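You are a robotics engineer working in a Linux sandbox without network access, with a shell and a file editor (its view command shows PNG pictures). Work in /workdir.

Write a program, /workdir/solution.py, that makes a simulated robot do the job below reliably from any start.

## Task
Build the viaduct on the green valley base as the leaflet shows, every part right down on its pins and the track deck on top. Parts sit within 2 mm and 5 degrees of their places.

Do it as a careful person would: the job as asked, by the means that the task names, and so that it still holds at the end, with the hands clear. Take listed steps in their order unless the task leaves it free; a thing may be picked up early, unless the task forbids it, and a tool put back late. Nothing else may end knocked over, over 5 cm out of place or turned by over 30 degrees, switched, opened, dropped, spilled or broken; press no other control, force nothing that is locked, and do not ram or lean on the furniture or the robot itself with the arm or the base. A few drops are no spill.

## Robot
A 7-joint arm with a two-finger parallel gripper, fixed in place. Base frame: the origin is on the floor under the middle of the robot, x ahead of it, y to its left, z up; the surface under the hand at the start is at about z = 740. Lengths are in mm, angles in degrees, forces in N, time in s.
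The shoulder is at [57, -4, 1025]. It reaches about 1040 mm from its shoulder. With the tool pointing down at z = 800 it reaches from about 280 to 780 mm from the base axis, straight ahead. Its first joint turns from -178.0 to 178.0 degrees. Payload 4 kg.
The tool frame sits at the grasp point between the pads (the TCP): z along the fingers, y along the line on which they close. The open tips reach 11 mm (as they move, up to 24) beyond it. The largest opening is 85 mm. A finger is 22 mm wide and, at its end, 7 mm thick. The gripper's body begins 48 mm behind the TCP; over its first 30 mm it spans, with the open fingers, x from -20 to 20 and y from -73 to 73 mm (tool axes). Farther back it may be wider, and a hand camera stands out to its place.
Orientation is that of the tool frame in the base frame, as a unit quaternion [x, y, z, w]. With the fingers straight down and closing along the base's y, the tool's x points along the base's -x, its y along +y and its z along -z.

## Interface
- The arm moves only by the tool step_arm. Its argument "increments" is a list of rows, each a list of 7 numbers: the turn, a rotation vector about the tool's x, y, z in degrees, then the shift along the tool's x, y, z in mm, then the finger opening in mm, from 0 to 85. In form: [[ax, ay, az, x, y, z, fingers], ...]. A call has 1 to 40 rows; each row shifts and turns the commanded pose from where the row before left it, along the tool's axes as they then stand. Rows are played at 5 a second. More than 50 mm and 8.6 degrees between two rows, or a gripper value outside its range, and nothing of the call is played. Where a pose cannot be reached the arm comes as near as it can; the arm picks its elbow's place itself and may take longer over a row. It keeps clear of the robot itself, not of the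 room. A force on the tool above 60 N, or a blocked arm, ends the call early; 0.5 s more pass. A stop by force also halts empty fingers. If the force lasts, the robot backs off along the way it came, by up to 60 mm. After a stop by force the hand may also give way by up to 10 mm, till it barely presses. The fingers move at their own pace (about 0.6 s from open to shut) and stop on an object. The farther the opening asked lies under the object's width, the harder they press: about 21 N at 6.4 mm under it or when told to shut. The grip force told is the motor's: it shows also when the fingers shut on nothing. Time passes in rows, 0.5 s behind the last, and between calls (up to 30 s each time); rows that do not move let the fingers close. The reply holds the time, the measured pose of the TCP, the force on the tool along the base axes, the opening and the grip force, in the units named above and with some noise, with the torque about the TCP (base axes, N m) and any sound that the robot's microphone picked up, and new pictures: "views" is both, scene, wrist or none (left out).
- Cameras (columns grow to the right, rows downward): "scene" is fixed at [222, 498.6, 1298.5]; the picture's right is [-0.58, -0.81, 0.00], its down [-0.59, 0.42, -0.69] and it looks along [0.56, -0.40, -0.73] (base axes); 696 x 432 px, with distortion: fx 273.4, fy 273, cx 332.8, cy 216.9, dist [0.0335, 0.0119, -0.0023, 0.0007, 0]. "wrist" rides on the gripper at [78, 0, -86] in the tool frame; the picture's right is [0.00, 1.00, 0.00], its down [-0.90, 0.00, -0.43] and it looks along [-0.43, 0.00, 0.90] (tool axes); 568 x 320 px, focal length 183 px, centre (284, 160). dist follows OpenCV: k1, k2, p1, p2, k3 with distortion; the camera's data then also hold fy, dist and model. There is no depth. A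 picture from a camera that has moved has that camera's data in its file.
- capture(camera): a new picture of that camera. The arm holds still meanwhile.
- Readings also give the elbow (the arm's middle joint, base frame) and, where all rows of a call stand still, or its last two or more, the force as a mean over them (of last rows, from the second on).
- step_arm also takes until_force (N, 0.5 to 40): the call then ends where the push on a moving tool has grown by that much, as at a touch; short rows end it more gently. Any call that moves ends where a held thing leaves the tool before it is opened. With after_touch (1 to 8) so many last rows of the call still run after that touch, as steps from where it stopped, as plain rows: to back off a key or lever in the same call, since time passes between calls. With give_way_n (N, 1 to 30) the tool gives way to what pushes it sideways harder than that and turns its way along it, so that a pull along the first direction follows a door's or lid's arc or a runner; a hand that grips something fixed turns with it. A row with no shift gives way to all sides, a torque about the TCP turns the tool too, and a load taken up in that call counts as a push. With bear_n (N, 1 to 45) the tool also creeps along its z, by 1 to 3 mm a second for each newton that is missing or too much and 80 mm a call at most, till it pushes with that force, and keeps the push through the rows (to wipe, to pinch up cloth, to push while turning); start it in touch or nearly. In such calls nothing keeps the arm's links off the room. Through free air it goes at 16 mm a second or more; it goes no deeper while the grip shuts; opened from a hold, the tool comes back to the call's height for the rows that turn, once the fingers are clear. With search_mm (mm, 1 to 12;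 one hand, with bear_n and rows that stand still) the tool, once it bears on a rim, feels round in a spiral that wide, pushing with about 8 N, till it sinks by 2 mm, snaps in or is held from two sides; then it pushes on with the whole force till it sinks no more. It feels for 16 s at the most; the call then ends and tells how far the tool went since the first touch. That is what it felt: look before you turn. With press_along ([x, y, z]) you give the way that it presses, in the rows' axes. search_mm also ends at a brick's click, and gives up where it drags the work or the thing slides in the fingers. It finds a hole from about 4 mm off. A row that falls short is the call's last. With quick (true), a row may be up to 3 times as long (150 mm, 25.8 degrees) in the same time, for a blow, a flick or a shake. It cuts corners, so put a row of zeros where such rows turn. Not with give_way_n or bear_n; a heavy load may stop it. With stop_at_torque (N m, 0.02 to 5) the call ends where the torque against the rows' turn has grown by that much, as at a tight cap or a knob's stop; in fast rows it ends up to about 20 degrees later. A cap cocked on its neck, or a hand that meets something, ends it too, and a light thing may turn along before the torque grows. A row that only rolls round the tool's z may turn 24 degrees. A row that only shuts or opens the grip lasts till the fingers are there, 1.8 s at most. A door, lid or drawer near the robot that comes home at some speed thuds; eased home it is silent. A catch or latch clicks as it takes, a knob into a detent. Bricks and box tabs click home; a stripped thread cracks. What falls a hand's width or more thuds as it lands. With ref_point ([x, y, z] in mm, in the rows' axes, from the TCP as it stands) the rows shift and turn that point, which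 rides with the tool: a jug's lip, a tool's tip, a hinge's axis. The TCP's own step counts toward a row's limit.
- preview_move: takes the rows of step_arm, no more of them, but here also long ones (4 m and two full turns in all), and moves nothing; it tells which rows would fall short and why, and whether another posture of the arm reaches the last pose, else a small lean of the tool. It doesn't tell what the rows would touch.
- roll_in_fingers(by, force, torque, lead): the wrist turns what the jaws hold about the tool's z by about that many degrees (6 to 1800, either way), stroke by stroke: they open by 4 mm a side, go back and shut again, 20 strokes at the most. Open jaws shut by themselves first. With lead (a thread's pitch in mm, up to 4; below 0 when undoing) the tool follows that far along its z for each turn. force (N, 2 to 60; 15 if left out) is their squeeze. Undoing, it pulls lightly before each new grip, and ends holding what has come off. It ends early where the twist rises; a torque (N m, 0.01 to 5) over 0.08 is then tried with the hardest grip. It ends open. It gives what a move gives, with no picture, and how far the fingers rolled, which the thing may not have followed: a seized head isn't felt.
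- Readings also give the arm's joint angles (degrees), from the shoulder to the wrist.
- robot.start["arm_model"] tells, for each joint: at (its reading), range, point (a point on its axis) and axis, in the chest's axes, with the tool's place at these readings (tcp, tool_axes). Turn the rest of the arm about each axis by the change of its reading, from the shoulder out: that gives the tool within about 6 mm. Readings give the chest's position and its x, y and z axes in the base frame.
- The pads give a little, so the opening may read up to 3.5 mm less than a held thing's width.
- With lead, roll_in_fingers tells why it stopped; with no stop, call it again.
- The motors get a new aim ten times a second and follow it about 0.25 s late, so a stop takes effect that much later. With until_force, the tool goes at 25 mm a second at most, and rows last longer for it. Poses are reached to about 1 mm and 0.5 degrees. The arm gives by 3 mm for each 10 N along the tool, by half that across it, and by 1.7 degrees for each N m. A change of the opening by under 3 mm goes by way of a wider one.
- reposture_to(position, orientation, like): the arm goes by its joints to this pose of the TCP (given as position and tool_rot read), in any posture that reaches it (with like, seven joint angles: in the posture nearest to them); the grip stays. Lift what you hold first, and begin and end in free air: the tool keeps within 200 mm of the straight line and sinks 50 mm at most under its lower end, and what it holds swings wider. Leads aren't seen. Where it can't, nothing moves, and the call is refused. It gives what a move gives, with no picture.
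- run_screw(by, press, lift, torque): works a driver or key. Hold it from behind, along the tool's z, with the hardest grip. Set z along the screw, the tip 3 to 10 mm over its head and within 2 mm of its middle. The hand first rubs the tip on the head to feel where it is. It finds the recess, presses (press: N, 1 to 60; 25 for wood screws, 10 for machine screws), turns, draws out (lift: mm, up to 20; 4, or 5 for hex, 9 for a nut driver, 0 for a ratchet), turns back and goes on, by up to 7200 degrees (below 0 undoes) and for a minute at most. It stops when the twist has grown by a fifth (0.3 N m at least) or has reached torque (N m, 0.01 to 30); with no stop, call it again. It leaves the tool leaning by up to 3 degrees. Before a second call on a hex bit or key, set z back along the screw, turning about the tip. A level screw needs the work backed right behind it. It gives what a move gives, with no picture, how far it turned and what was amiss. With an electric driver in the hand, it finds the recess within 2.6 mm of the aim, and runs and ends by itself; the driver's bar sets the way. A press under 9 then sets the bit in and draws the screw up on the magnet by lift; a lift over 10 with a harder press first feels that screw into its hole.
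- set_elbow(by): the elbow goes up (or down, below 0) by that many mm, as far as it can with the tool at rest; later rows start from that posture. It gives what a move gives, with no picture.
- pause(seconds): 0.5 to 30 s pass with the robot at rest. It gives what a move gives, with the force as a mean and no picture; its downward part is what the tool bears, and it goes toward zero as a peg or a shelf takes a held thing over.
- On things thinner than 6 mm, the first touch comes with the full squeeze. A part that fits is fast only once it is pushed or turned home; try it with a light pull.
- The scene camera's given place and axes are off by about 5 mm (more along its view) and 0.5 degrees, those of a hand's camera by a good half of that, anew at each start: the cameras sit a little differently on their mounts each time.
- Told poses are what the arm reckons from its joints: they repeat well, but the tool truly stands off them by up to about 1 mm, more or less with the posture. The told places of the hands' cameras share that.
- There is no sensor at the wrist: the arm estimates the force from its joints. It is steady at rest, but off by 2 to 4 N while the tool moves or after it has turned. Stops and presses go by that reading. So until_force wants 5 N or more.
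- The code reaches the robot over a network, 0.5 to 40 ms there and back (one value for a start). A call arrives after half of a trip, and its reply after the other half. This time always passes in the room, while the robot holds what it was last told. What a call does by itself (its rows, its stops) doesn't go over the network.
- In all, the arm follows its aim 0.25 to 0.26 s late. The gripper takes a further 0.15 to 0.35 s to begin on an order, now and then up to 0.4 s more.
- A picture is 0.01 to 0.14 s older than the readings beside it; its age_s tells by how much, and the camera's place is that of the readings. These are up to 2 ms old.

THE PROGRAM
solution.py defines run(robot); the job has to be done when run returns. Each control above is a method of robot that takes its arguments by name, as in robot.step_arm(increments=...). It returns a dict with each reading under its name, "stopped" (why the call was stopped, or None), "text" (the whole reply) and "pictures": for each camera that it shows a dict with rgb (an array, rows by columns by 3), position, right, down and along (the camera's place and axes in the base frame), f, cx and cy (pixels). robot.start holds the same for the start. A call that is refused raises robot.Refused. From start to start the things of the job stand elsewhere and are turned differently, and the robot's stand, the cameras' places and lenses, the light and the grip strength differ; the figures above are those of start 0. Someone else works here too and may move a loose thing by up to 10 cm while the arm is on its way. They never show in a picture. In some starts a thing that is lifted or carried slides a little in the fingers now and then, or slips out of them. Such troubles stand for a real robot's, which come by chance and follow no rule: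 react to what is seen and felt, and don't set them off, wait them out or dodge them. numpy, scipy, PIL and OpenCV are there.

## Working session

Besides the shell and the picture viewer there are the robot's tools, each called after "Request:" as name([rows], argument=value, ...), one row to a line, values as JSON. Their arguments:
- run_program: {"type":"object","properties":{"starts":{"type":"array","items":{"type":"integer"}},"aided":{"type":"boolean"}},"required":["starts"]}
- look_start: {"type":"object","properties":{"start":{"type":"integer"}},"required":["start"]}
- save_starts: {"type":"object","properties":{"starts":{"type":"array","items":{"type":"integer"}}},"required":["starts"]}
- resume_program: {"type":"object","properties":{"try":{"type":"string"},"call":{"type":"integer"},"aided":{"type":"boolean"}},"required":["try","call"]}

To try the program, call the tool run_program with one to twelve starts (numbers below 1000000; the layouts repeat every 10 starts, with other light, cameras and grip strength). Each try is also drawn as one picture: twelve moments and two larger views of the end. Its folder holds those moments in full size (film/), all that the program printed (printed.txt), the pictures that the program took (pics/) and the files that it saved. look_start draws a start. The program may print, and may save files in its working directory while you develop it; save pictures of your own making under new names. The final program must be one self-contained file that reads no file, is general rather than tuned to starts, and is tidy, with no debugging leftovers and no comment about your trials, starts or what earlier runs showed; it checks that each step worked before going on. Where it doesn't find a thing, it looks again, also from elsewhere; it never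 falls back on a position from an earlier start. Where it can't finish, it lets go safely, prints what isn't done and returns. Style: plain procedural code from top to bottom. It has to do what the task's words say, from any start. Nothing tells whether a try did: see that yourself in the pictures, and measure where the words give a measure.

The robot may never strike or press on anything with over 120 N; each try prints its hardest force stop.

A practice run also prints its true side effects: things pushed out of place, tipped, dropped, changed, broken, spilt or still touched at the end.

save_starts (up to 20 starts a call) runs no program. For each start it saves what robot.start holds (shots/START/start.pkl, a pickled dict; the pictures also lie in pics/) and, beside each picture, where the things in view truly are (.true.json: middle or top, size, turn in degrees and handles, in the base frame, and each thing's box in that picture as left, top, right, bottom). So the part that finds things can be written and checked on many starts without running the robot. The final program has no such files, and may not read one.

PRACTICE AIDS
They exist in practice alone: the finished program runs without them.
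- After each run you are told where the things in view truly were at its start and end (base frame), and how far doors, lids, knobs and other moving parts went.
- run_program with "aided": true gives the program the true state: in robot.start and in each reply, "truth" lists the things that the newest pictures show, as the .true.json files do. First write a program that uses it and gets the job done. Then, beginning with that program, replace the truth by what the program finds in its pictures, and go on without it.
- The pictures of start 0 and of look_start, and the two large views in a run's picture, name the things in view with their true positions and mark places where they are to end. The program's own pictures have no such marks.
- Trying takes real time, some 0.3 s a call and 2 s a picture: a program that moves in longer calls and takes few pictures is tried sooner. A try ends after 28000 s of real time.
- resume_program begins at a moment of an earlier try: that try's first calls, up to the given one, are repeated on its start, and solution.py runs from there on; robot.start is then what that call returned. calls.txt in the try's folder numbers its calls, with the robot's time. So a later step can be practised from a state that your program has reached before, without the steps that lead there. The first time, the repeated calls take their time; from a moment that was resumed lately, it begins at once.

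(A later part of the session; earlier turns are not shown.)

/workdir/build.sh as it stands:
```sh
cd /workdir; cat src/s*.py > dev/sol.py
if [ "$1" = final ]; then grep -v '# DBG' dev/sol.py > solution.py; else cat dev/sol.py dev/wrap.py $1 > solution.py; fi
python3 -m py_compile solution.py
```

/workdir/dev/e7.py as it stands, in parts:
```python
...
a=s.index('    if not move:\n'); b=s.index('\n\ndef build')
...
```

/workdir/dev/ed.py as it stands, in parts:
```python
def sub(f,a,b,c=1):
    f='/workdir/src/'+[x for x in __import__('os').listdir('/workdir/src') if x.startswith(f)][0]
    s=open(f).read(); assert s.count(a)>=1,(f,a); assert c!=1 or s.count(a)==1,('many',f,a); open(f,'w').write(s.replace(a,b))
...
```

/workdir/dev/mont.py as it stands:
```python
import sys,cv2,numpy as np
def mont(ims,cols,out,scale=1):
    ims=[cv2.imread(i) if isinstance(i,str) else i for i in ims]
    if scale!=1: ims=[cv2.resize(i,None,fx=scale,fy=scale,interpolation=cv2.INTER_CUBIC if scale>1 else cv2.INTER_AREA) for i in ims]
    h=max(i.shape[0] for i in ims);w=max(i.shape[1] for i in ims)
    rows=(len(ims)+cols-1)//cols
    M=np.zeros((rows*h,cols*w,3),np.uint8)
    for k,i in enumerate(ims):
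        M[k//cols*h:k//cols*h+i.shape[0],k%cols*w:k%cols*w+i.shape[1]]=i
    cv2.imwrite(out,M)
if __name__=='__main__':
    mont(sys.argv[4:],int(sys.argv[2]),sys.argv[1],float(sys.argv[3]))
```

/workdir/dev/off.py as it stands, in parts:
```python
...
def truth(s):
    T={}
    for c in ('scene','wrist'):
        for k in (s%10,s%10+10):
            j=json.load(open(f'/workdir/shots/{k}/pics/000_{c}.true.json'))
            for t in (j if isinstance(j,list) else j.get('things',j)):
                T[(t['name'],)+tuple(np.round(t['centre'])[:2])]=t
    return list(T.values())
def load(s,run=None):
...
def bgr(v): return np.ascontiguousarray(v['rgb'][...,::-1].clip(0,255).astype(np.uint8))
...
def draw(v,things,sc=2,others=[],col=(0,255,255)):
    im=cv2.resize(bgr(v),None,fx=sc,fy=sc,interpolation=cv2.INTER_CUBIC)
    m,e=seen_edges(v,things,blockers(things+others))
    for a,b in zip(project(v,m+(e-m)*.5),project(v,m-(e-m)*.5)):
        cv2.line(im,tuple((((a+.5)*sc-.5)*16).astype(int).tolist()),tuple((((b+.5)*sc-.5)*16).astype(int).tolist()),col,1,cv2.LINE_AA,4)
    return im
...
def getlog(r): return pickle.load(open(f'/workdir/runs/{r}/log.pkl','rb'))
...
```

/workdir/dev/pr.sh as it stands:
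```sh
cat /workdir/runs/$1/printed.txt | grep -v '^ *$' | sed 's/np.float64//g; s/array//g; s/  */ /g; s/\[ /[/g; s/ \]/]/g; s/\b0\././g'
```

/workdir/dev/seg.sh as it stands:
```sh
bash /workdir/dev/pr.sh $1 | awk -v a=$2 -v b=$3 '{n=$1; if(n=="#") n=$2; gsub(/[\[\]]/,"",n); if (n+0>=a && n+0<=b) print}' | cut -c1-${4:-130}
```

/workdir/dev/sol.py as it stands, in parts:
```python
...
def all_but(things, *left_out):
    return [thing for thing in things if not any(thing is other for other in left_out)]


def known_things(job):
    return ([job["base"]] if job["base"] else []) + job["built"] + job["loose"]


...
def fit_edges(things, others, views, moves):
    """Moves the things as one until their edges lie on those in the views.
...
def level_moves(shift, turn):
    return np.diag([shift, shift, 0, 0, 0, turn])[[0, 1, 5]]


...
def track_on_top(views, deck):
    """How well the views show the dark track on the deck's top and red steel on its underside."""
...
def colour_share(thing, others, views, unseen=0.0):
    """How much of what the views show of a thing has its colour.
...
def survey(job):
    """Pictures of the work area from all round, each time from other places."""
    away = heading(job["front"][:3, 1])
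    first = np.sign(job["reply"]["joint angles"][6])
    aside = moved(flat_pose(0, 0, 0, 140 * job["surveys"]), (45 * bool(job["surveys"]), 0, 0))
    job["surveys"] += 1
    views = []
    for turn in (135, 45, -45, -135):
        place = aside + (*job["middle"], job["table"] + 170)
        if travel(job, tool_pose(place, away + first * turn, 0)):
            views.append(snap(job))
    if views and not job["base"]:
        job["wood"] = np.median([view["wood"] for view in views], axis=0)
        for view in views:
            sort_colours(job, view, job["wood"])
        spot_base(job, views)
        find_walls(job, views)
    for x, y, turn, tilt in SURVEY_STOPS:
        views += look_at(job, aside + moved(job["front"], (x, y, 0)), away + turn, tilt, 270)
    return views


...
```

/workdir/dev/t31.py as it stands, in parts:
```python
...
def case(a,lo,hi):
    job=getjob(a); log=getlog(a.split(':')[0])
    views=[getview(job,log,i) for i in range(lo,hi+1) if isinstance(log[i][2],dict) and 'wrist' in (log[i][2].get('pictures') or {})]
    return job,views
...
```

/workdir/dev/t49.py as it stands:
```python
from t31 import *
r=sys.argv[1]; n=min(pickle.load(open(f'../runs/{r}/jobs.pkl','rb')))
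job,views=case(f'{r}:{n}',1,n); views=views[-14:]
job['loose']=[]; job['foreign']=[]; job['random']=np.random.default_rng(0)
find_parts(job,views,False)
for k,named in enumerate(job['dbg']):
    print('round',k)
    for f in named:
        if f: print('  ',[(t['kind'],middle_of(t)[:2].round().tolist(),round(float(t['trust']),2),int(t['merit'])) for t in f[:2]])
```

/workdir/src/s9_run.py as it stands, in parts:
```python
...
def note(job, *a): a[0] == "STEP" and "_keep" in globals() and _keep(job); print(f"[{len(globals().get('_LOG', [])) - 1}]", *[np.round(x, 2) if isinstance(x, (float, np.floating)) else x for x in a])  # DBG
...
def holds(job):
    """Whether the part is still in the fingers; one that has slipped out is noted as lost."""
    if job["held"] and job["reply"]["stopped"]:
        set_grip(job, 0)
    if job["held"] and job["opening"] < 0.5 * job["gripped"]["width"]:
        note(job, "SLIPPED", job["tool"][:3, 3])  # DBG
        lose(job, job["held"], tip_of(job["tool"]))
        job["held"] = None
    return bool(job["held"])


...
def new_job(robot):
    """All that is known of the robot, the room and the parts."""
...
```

```bash
cd /workdir && grep -h "stock" runs/03[345]_*/printed.txt | cut -c1-220; grep -n "stock\|searched\|surveyed\|MOVED\|GONE\|closer" runs/035_start111/printed.txt | cut -c1-260 | head -30
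```

```text
[32] stock [] 739.98 [ 77.31  -1.89 -87.19] [769.69 -55.99 739.98   0.     0.   -89.87] 0.46
[32] stock [] 739.8 [ 75.56   3.3  -82.43] [720.48  43.86 739.8    0.     0.   -89.88] 0.69
[32] stock [] 739.8 [ 78.64   3.07 -84.61] [720.09  -7.33 739.8    0.     0.   -89.99] 0.69
[32] stock [] 740.2 [ 77.96   0.53 -86.8 ] [ 574.49 -514.58  740.2    -0.     -0.   -134.97] 0.68
[32] stock [] 740.2 [ 74.34   1.34 -88.38] [720.13  42.43 740.2    0.     0.   -89.98] 0.51
[33] stock [] 740.2 [ 75.17   0.29 -84.67] [771.71  42.91 740.2    0.     0.   -89.98] 0.52
[32] stock [] 740.18 [ 75.36   4.38 -82.65] [719.88 -57.39 740.18   0.     0.   -89.93] 0.59
[32] stock [] 740.05 [ 73.67  -0.63 -85.97] [769.58  -8.38 740.05  -0.    -0.   -90.09] 0.66
[37] stock [] 740.2 [ 78.29   1.52 -94.91] [769.63  42.87 740.2   -0.    -0.   -90.02] 0.65
[32] stock [] 740.2 [ 76.69  -0.17 -88.77] [ 719.61 -107.28  740.2     0.      0.    -90.  ] 0.62
[32] stock [] 739.8 [ 75.29   1.51 -88.96] [719.42  -8.45 739.8   -0.    -0.   -90.07] 0.63
[32] stock [] 739.8 [ 78.69   0.46 -86.01] [ 574.87 -515.41  739.8    -0.     -0.   -135.  ] 0.57
[32] stock [] 740.2 [ 81.42  -0.15 -91.15] [719.71 -58.35 740.2   -0.    -0.   -90.11] 0.72
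[32] stock [] 739.97 [ 78.    -0.8  -86.83] [ 719.86 -107.43  739.97   -0.     -0.    -90.07] 0.6
[32] stock [] 740.2 [ 76.26   6.86 -90.86] [720.12  42.24 740.2    0.     0.   -89.98] 0.58
[32] stock [] 740.2 [ 76.3    3.42 -85.37] [768.92 -57.17 740.2    0.     0.   -89.94] 0.67
[32] stock [] 739.8 [ 78.55   0.22 -86.91] [719.96  42.37 739.8   -0.    -0.   -90.02] 0.5
[32] stock [] 740.2 [ 79.73  -0.98 -83.08] [719.39  -7.66 740.2    0.     0.   -89.99] 0.6
[32] stock [] 739.8 [ 72.67   0.36 -86.08] [720.4   42.91 739.8   -0.    -0.   -90.02] 0.61
[32] stock [] 740.2 [ 74.36   2.69 -83.83] [768.17  42.82 740.2    0.     0.   -89.94] 0.57
[32] stock [] 740.2 [ 74.83   1.79 -88.79] [769.41  -6.69 740.2    0.     0.   -89.9 ] 0.61
[32] stock [] 739.8 [ 74.69   2.37 -87.63] [769.29  42.46 739.8    0.     0.   -89.96] 0.71
[32] stock ['footing'] 740.2 [ 76.56  -0.76 -89.62] [771.73 -56.98 740.2    0.     0.   -89.99] 0.6
[32] stock [] 739.8 [ 76.47   0.82 -89.98] [ 574.99 -513.7   739.8    -0.     -0.   -134.91] 0.62
[32] stock [] 739.8 [ 76.42   0.7  -82.2 ] [720.04 -57.13 739.8    0.     0.   -89.95] 0.54
1:[32] stock [] 739.8 [ 78.55   0.22 -86.91] [719.96  42.37 739.8   -0.    -0.   -90.02] 0.5
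42:[157] closer 5 [] [('short pier', array([400.28, 262.4 , 758.8 ]), array([0., 0., 1.]), np.float64(0.6))]
85:[275] MOVED deck [492.62  42.32 748.3 ] 0.52 0.43
86:[275] searched 0 [] [('deck', array([491.87,  42.1 , 748.3 ]), array([0., 0., 1.]), np.float64(0.46))]
```

```bash
cd /workdir/dev && export OMP_NUM_THREADS=1 && cat t31.py && time python3 t49.py 035_start120 | cut -c1-200; ls ../runs/035_start120 ../runs/035_start120/pics | head -40
```

```text
from off import *
def case(a,lo,hi):
    job=getjob(a); log=getlog(a.split(':')[0])
    views=[getview(job,log,i) for i in range(lo,hi+1) if isinstance(log[i][2],dict) and 'wrist' in (log[i][2].get('pictures') or {})]
    return job,views
if __name__=='__main__':
    job,views=case('018_start56:141',103,113)
    ims=[]
    for v in views:
        ims.append(crop(draw(v,job['loose'],2),v,(576,97,768),2,70))
    for v in views: ims.append(cv2.resize(crop(gray(v['colours']['stone']),v,(576,97,768),1,70),None,fx=2,fy=2))
    for v in views: ims.append(cv2.resize(crop(gray(v['colours']['part']),v,(576,97,768),1,70),None,fx=2,fy=2))
    mont(ims,5,'../tmp/a.png',1)
round 0
   [('cap', [546.0, 450.0], 0.05, -562), ('footing', [545.0, 450.0], 0.02, -830)]
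   [('short pier', [624.0, 414.0], 0.32, 364), ('cap', [632.0, 476.0], 0.33, 246)]
   [('deck', [692.0, 474.0], 0.21, 6877)]
   [('deck', [238.0, 314.0], 0.29, 7723)]
   [('cap', [544.0, 343.0], 0.23, -42), ('short pier', [542.0, 340.0], 0.16, -266)]
   [('footing', [492.0, 249.0], 0.8, 5939), ('cap', [493.0, 249.0], 0.4, 3137)]
   [('girder', [715.0, 232.0], 0.82, 10019)]
   [('abutment', [450.0, 128.0], 0.74, 9289), ('tall pier', [454.0, 127.0], 0.46, 5777)]
   [('girder', [590.0, 91.0], 0.82, 11979)]
   [('deck', [536.0, -55.0], 0.78, 52779)]
   [('abutment', [450.0, 124.0], 0.4, 6975), ('tall pier', [456.0, 116.0], 0.45, 5369)]
   [('footing', [693.0, 41.0], 0.79, 6378), ('cap', [693.0, 41.0], 0.4, 3366)]
   [('cap', [420.0, -9.0], 0.64, 1031)]
   [('cap', [643.0, -41.0], 0.88, 6688), ('footing', [645.0, -40.0], 0.3, 1876)]
   [('cap', [592.0, -92.0], 0.81, 5201), ('footing', [591.0, -93.0], 0.31, 1649)]
   [('girder', [423.0, -109.0], 0.75, 2837)]
   [('medium pier', [690.0, -117.0], 0.67, 4040), ('short pier', [690.0, -117.0], 0.57, 3750)]
   [('girder', [440.0, -189.0], 0.72, 7309)]
   [('tall pier', [666.0, -214.0], 0.61, 11629), ('medium pier', [666.0, -214.0], 0.45, 9536)]
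   [('short pier', [542.0, -313.0], 0.77, 6937), ('medium pier', [542.0, -313.0], 0.36, 3468)]
   [('abutment', [610.0, -347.0], 0.66, 13747), ('medium pier', [606.0, -345.0], 0.49, 8050)]
round 1
   [('footing', [545.0, 449.0], 0.02, -831)]
   [('footing', [631.0, 470.0], 0.29, 189)]
   [('footing', [543.0, 348.0], 0.15, -374)]
   [('footing', [438.0, 63.0], 0.28, 374)]
../runs/035_start120:
calls.txt
film
film.png
jobs.pkl
log.pkl
pics
printed.txt
solution.py

../runs/035_start120/pics:
000_scene.json
000_scene.png
000_wrist.json
000_wrist.png
004_wrist.json
004_wrist.png
005_scene.json
005_scene.png
007_wrist.json
007_wrist.png
009_wrist.json
009_wrist.png
012_wrist.json
012_wrist.png
014_wrist.json
014_wrist.png
017_wrist.json
017_wrist.png
019_wrist.json
019_wrist.png
022_wrist.json
022_wrist.png
024_wrist.json
024_wrist.png
027_wrist.json
027_wrist.png
029_wrist.json
029_wrist.png
032_wrist.json
real	0m40.294s
user	0m39.549s
sys	0m0.195s
```

```bash
cd /workdir/dev && export OMP_NUM_THREADS=1 && cat off.py | head -70; python3 - <<'E'
import json,glob
for f in sorted(glob.glob('../shots/0/pics/*.true.json')):
    d=json.load(open(f))
    print(f)
    for t in (d if isinstance(d,list) else d.get('things',d)):
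        print('  ',{k:v for k,v in t.items() if k in('name','middle','turn')})
E
```

```text
import pickle,types,os,json,glob,sys,time
from sol import *
import sol
from mont import mont
np.set_printoptions(precision=2,suppress=True,linewidth=190)
def truth(s):
    T={}
    for c in ('scene','wrist'):
        for k in (s%10,s%10+10):
            j=json.load(open(f'/workdir/shots/{k}/pics/000_{c}.true.json'))
            for t in (j if isinstance(j,list) else j.get('things',j)):
                T[(t['name'],)+tuple(np.round(t['centre'])[:2])]=t
    return list(T.values())
def load(s,run=None):
    run=run or sorted(glob.glob(f'/workdir/runs/*_start{s}'))[-1].split('/')[-1][:3]
    log=pickle.load(open(f'/workdir/runs/{run}_start{s}/log.pkl','rb'))
    job=new_job(types.SimpleNamespace(start=log[0][2]))
    f=f'/workdir/tmp/cal_{run}_{s}.pkl'
    v0=[make_view(job,job['reply'],c) for c in job['reply']['pictures']]
    if os.path.exists(f): job.update(pickle.load(open(f,'rb')))
    views=[]
    for n,k,r in log[1:]:
        if isinstance(r,dict) and 'wrist' in (r.get('pictures') or {}):
            views.append(make_view(job,take_in(job,r),'wrist'))
            if len(views)==4 and job['wood'] is None:
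                job["wood"] = np.median([view["wood"] for view in views], axis=0)
                for view in views: sort_colours(job, view, job["wood"])
                spot_base(job,views);find_walls(job,views)
            if len(views)==(12 if run=='007' else 14): break
    if not os.path.exists(f):
        calibrate(job,views)
        pickle.dump({k:job[k] for k in ('table','mount','calibrated','wood','walls','front','middle')},open(f,'wb'))
    return job,views,v0
def bgr(v): return np.ascontiguousarray(v['rgb'][...,::-1].clip(0,255).astype(np.uint8))
if __name__=='__main__':
    print(truth(0)[:3])
    for s in [0,1,2,3,4,5,6,7,8,19]:
        job,views,v0=load(s);print(s,len(truth(s)),job['table'],job['wood'])
        if s in(0,):
            mont([bgr(v) for v in views],3,'../tmp/a.png',.8)
def draw(v,things,sc=2,others=[],col=(0,255,255)):
    im=cv2.resize(bgr(v),None,fx=sc,fy=sc,interpolation=cv2.INTER_CUBIC)
    m,e=seen_edges(v,things,blockers(things+others))
    for a,b in zip(project(v,m+(e-m)*.5),project(v,m-(e-m)*.5)):
        cv2.line(im,tuple((((a+.5)*sc-.5)*16).astype(int).tolist()),tuple((((b+.5)*sc-.5)*16).astype(int).tolist()),col,1,cv2.LINE_AA,4)
    return im
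KIND={'stone abutment':'abutment','pier footing':'footing','short stone pier':'short pier','medium stone pier':'medium pier','tall stone pier':'tall pier','pier cap':'cap','girder span':'girder','track deck':'deck'}
def true_things(s,z=740):
    out=[]
    for t in truth(s):
        if t['name'] in KIND and not any(length(o['pose'][:2,3]-t['centre'][:2])<3 for o in out): out.append(dict(kind=KIND[t['name']],pose=flat_pose(*t['centre'][:2],z,t['yaw'])))
    return out
def pp(T): return np.r_[T[:3,3],heading(T[:3,0])]
def crop(im,v,p,sc=1,r=45):
    c=(project(v,np.array(p,float))*sc).round().astype(int).clip(-999,9999);return cv2.getRectSubPix(im,(2*r*sc,2*r*sc),(float(c[0]),float(c[1])))
def gray(x): return np.repeat((x*255).astype(np.uint8)[...,None],3,2)

def emb(job):
    import base64,zlib
    return base64.b64encode(zlib.compress(job if isinstance(job,bytes) else pickle.dumps({k: v for k, v in job.items() if k not in ('robot', 'reply', 'hand points', 'dbg', 'dbg2')}))).decode()
def getlog(r): return pickle.load(open(f'/workdir/runs/{r}/log.pkl','rb'))
def getview(job,log,i,c='wrist'): return make_view(job,take_in(job,log[i][2]),c)
def getjob(a):
    r,i=a.split(':'); J=pickle.load(open(f'../runs/{r}/jobs.pkl','rb')); job=pickle.loads(J[max(k for k in J if k<=int(i))]); job['hand points']={}; job.setdefault('misses',0); job.setdefault('begun',set()); job.setdefault('tried',[]); job.setdefault('random',np.random.default_rng(0)); job.setdefault('foreign',pickle.loads(J[min(J)])['clutter']); return job
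def topview(job,c,R=170,sc=1.3,tool=None,op=0):
    F=inverse(job['front']); c=moved(F,c); n=int(2*R*sc); im=np.full((n,n,3),255,np.uint8)
    px=lambda p:((moved(F,p)[...,:2]-c[:2])*(1,-1)*sc+n/2).astype(np.int32)
    g=lattice(range(n),range(n)); P=moved(job['front'],np.c_[(g[:,1]-n/2)/sc+c[0],-(g[:,0]-n/2)/sc+c[1],0*g[:,0]])
    im[(wall_distance(job,P)<0).reshape(n,n)]=(255,200,200); im[(np.abs(length(P[:,:2])%100)<1).reshape(n,n)]=(200,200,200)
    for b in job['clutter']: cv2.fillConvexPoly(im,cv2.convexHull(px(b['corners'])),(0,160,255))
../shots/0/pics/000_scene.true.json
   {'name': 'stone abutment'}
   {'name': 'stone abutment'}
   {'name': 'pier footing'}
   {'name': 'short stone pier'}
   {'name': 'pier cap'}
   {'name': 'pier footing'}
   {'name': 'tall stone pier'}
   {'name': 'pier cap'}
   {'name': 'pier footing'}
   {'name': 'medium stone pier'}
   {'name': 'pier cap'}
   {'name': 'girder span'}
   {'name': 'girder span'}
   {'name': 'girder span'}
   {'name': 'girder span'}
   {'name': 'track deck'}
../shots/0/pics/000_wrist.true.json
   {'name': 'stone abutment'}
   {'name': 'stone abutment'}
   {'name': 'pier footing'}
   {'name': 'short stone pier'}
   {'name': 'pier cap'}
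   {'name': 'pier footing'}
   {'name': 'tall stone pier'}
   {'name': 'pier cap'}
   {'name': 'pier footing'}
   {'name': 'medium stone pier'}
   {'name': 'pier cap'}
   {'name': 'girder span'}
   {'name': 'girder span'}
   {'name': 'girder span'}
   {'name': 'girder span'}
   {'name': 'track deck'}
```

```bash
cd /workdir/dev && export OMP_NUM_THREADS=1 && cat > t56.py <<'E'
from t31 import *
r=sys.argv[1]; n=min(pickle.load(open(f'../runs/{r}/jobs.pkl','rb')))
job,views=case(f'{r}:{n}',1,n); views=views[-14:]
s=int(r.split('start')[1])
for t in truth(s): print(t['name'],np.round(t['centre']),round(t['yaw']))
mont([draw(v,job['loose']+[job['base']],1) for v in views[:8]],2,'../tmp/a.png',1)
E
python3 t56.py 035_start120
```

```text
stone abutment [ 608. -347.  771.] 78
stone abutment [449. 127. 771.] 11
pier footing [418.  -9. 751.] -155
short stone pier [ 540. -313.  763.] -162
pier cap [437.  64. 748.] -19
pier footing [491. 247. 751.] 87
tall stone pier [ 664. -215.  775.] 65
pier cap [642. -42. 748.] -87
pier footing [691.  41. 751.] 82
medium stone pier [ 688. -117.  769.] -159
pier cap [591. -92. 748.] 100
girder span [713. 231. 748.] 14
girder span [588.  90. 748.] -96
girder span [ 438. -189.  748.] 24
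girder span [ 421. -110.  748.] -158
track deck [535. -56. 748.] -91
```

View /workdir/tmp/a.png

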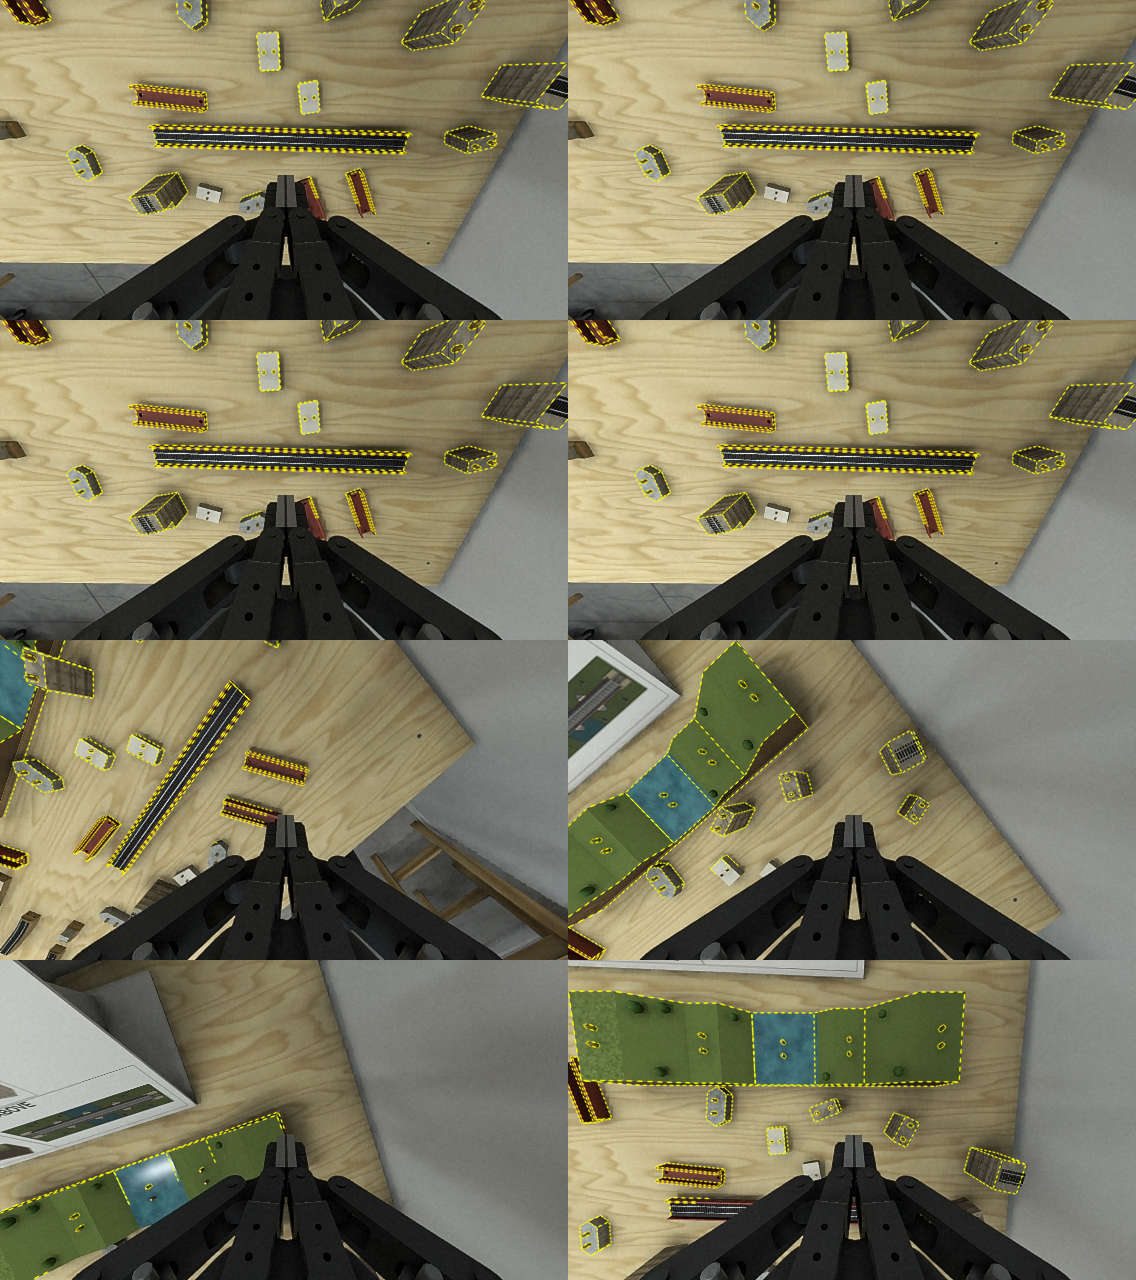

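```bash
cd /workdir/dev && export OMP_NUM_THREADS=1 && head -12 ../runs/035_start120/calls.txt | cut -c1-200; cat > t57.py <<'E'
from off import *
log=getlog('035_start120')
job=new_job(types.SimpleNamespace(start=log[0][2]))
for i in range(8): print(i,log[i][0],{k:(v if k!='increments' else len(v)) for k,v in (log[i][1] or {}).items()}, log[i][2].get('position') if isinstance(log[i][2],dict) else log[i][2], list((log[i][2].get('pictures') or {})) if isinstance(log[i][2],dict) else '')
E
python3 t57.py | cut -c1-250; head -12 ../runs/035_start110/calls.txt | cut -c1-200
```

```text
1 1.5 s step_arm
2 9.4 s reposture_to
3 10.1 s step_arm
4 10.9 s step_arm
5 13.3 s reposture_to
6 14.1 s step_arm
7 14.9 s reposture_to
8 15.6 s step_arm
9 16.5 s reposture_to
10 17.2 s step_arm
11 18.1 s reposture_to
12 18.8 s step_arm
0 start {} [402.1, -226.1, 1099.2] ['scene', 'wrist']
1 step_arm {'increments': 2} [401.8, -226.2, 1099.2] []
2 reposture_to {'position': [550.0, 0.0, 1000.0], 'like': [6.0458620715280445e-15, 11.851165880724688, 1.4585786127282585e-30, 107.96553416604138, 1.6612111651397323e-14, 35.183299953233956, -1.9056704638492382e-14], 'orientation': [0.976296007119933
3 step_arm {'increments': 1, 'views': 'wrist'} [549.6, 0.1, 1000.1] ['wrist']
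4 step_arm {'increments': 1, 'views': 'scene'} [549.6, 0.1, 1000.0] ['scene']
5 reposture_to {'position': [545.6756581918033, -62.14006266327794, 910.0], 'like': [-7.291129544787183, 31.698457479583798, 3.123909015461469e-15, 89.64217224775432, 8.574412219999715e-15, 58.659370272661896, 7.251129544787172], 'orientation': [0.99
6 step_arm {'increments': 1, 'views': 'wrist'} [546.0, -61.8, 909.7] ['wrist']
7 reposture_to {'position': [545.6756581918033, -62.14006266327794, 910.0], 'like': [-7.291129544787183, 31.698457479583798, 3.123909015461469e-15, 89.64217224775432, 8.574412219999715e-15, 58.659370272661896, 7.251129544787172], 'orientation': [0.99
1 1.7 s step_arm
2 9.6 s reposture_to
3 10.3 s step_arm
4 11.1 s step_arm
5 19.5 s reposture_to
6 20.2 s step_arm
7 25.6 s reposture_to
8 26.4 s step_arm
9 31.6 s reposture_to
10 32.4 s step_arm
11 37.8 s reposture_to
12 38.5 s step_arm
```

```bash
cd /workdir/dev && cat ed.py | head -30; grep -n "sign" ../src/*.py; python3 - <<'E'
from ed import *
sub('s6','''first = np.sign(job["reply"]["joint angles"][6])''','''first = 1 if job["reply"]["joint angles"][6] > 0 else -1''')
E
grep -n "first = " ../src/s6*; cd ..; bash build.sh
```

```text
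def sub(f,a,b,c=1):
    f='/workdir/src/'+[x for x in __import__('os').listdir('/workdir/src') if x.startswith(f)][0]
    s=open(f).read(); assert s.count(a)>=1,(f,a); assert c!=1 or s.count(a)==1,('many',f,a); open(f,'w').write(s.replace(a,b))
def fn(f,name,new):
    f='/workdir/src/'+[x for x in __import__('os').listdir('/workdir/src') if x.startswith(f)][0]
    s=open(f).read(); i=s.index(f'\ndef {name}(')+1; j=s.find('\n\n\n',i); j=len(s) if j<0 else j+3
    open(f,'w').write(s[:i]+(new.strip('\n')+('\n\n\n' if j<len(s) or s.endswith('\n\n\n') else '\n') if new.strip() else '')+s[j:])
../src/s6_survey.py:114:    first = np.sign(job["reply"]["joint angles"][6])
../src/s8_plan.py:226:    return moved(job["front"], (np.sign(x) * 280, y - 130, 0) if beside_base else (x / 2, -240, 0))
114:    first = 1 if job["reply"]["joint angles"][6] > 0 else -1
```

```bash
cd /workdir/dev && export OMP_NUM_THREADS=1 && bash seg.sh 035_start111 255 280 | cut -c1-150 | head -40; grep -n "deck" ../runs/035_start111/printed.txt | cut -c1-200; tail -22 ../runs/035_start111/printed.txt | head -8
```

```text
[261] route 0 [850, 900, 891]
[264] seated? abutment [.44 .36 .52 .22 .45 -.02] True .64 .62
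[264] seated? footing [-.51 .08 . . . -.17] True .64 .64
[264] seated? footing [-.04 -.31 . . . -.16] True .65 .56
[264] seated? footing [-.15 -.13 . . . .93] True .62 .57
[264] seated? pier [-.25 -.5 . . . .33] True .67 .65
[264] seated? pier [.05 .52 . . . .7] True .65 .63
[264] seated? pier [-.2 -.51 . . . .71] True .58 .55
[275] MOVED deck [492.62 42.32 748.3] .52 .43
[275] searched 0 [] [('deck', ([491.87, 42.1 , 748.3]), ([., ., 1.]), (.46))]
[275] STEP ('cap', -90) fit ('cap', ([623., -101.]), ([., ., 1.]), (.6))
[278] look [-.51 .03 .56] .73
85:[275] MOVED deck [492.62  42.32 748.3 ] 0.52 0.43
86:[275] searched 0 [] [('deck', array([491.87,  42.1 , 748.3 ]), array([0., 0., 1.]), np.float64(0.46))]
137:[402] STEP ('deck', 0) fit ('deck', array([492.,  42.]), array([0., 0., 1.]), np.float64(0.7))
143:[423]   seated? deck [-0.    0.14  0.    0.    0.    0.12] False 0.63 0.0
145:[436]   seated? deck [-0.59  1.25 -0.05  2.32 -0.1   0.09] True 0.59 0.59
162:[446]   seated? deck [-0.74  1.17  0.    0.    0.    0.06] True 0.56 0.56
164:[462]   seated? deck [-0.73  1.19  0.25  2.32 -0.08  0.13] True 0.58 0.58
[446] CHECK 4
[446]   seated? abutment [-0.15 -0.29  0.    0.    0.    0.24] True 0.68 0.66
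[446]   seated? abutment [ 0.71  0.71  0.    0.    0.   -0.07] True 0.6 0.59
[446]   seated? footing [-0.29  0.1   0.    0.    0.   -0.06] True 0.64 0.62
[446]   seated? footing [-0.09 -0.05  0.    0.    0.    0.45] True 0.65 0.54
[446]   seated? footing [ 0.1  -0.3   0.    0.    0.    1.03] True 0.63 0.56
[446]   seated? pier [-0.13 -0.44  0.    0.    0.    0.38] True 0.63 0.62
[446]   seated? pier [-0.26  0.54  0.    0.    0.    1.11] True 0.63 0.62
```

```bash
cd /workdir/dev && export OMP_NUM_THREADS=1 && cat > t58.py <<'E'
from t31 import *
job,views=case('035_start111:275',265,275)
d=[t for t in job['loose'] if t['kind']=='deck'][0]
o=all_but(known_things(job),d)
for v in views:
    print(fit_edges([d],o,[v],level_moves(2,.5))[1:],colour_share(d,o,[v]),track_on_top([v],d))
print(fit_edges([d],o,views,level_moves(2,.5))[1:],colour_share(d,o,views),track_on_top(views,d))
v=views[0]
mont([draw(v,[d],2),cv2.resize(bgr(v),None,fx=2,fy=2,interpolation=cv2.INTER_CUBIC)],1,'../tmp/a.png',1)
E
python3 t58.py
```

```text
(np.float64(0.478378884187323), np.float64(237.97539493190453)) 0.97509765625 1.0
(np.float64(0.5352906400574569), np.float64(274.27202985234067)) 0.943359375 1.0
(np.float64(0.5137597601718705), np.float64(40.8195004086197)) 0.0 1.0
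(np.float64(0.519834029665885), np.float64(92.00049495096395)) 0.0 1.0
(np.float64(0.47572116002071796), np.float64(297.85493257672454)) 0.9599609375 1.0
(np.float64(0.47982281638816543), np.float64(940.9553595604089)) 0.951171875 1.0
```

View /workdir/tmp/a.png

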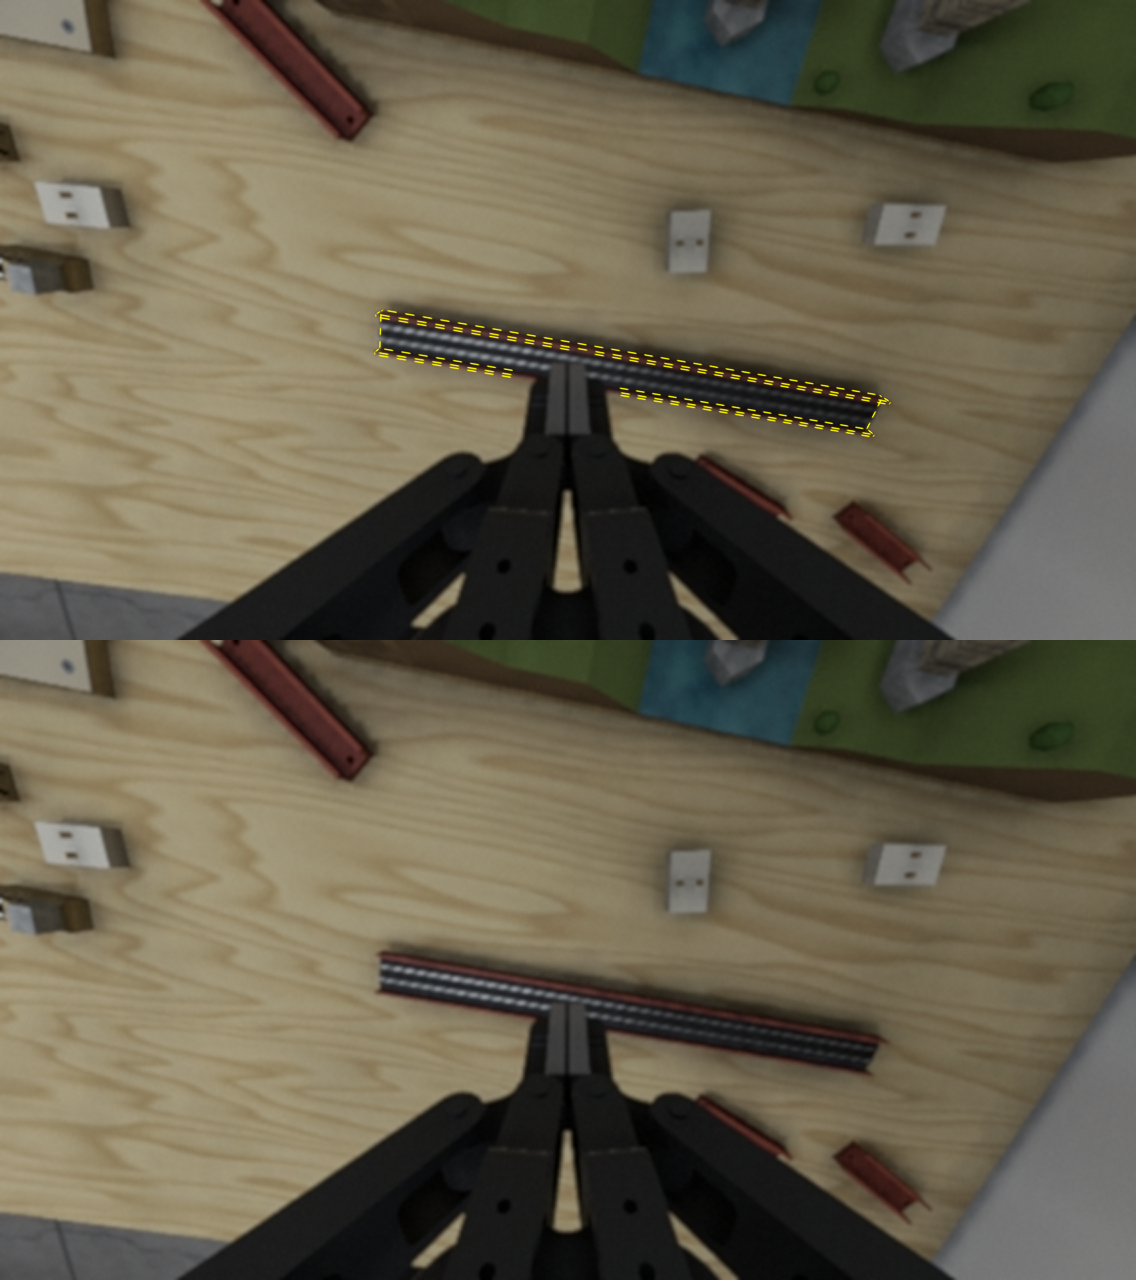

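```bash
cd /workdir/dev && python3 - <<'E'
from ed import *
sub('s9','''        note(job, "SLIPPED", job["tool"][:3, 3])  # DBG
''','''        note(job, "SLIPPED", job["tool"][:3, 3])  # DBG
        print(f"The {job['held']['kind']} slipped out of the fingers and will be looked for.")
''')
E
cd ..; bash build.sh; df -h /workdir | tail -1; du -sh runs
```

```text
/dev/vda        252G   18G   64G  22% /
14G	runs
```

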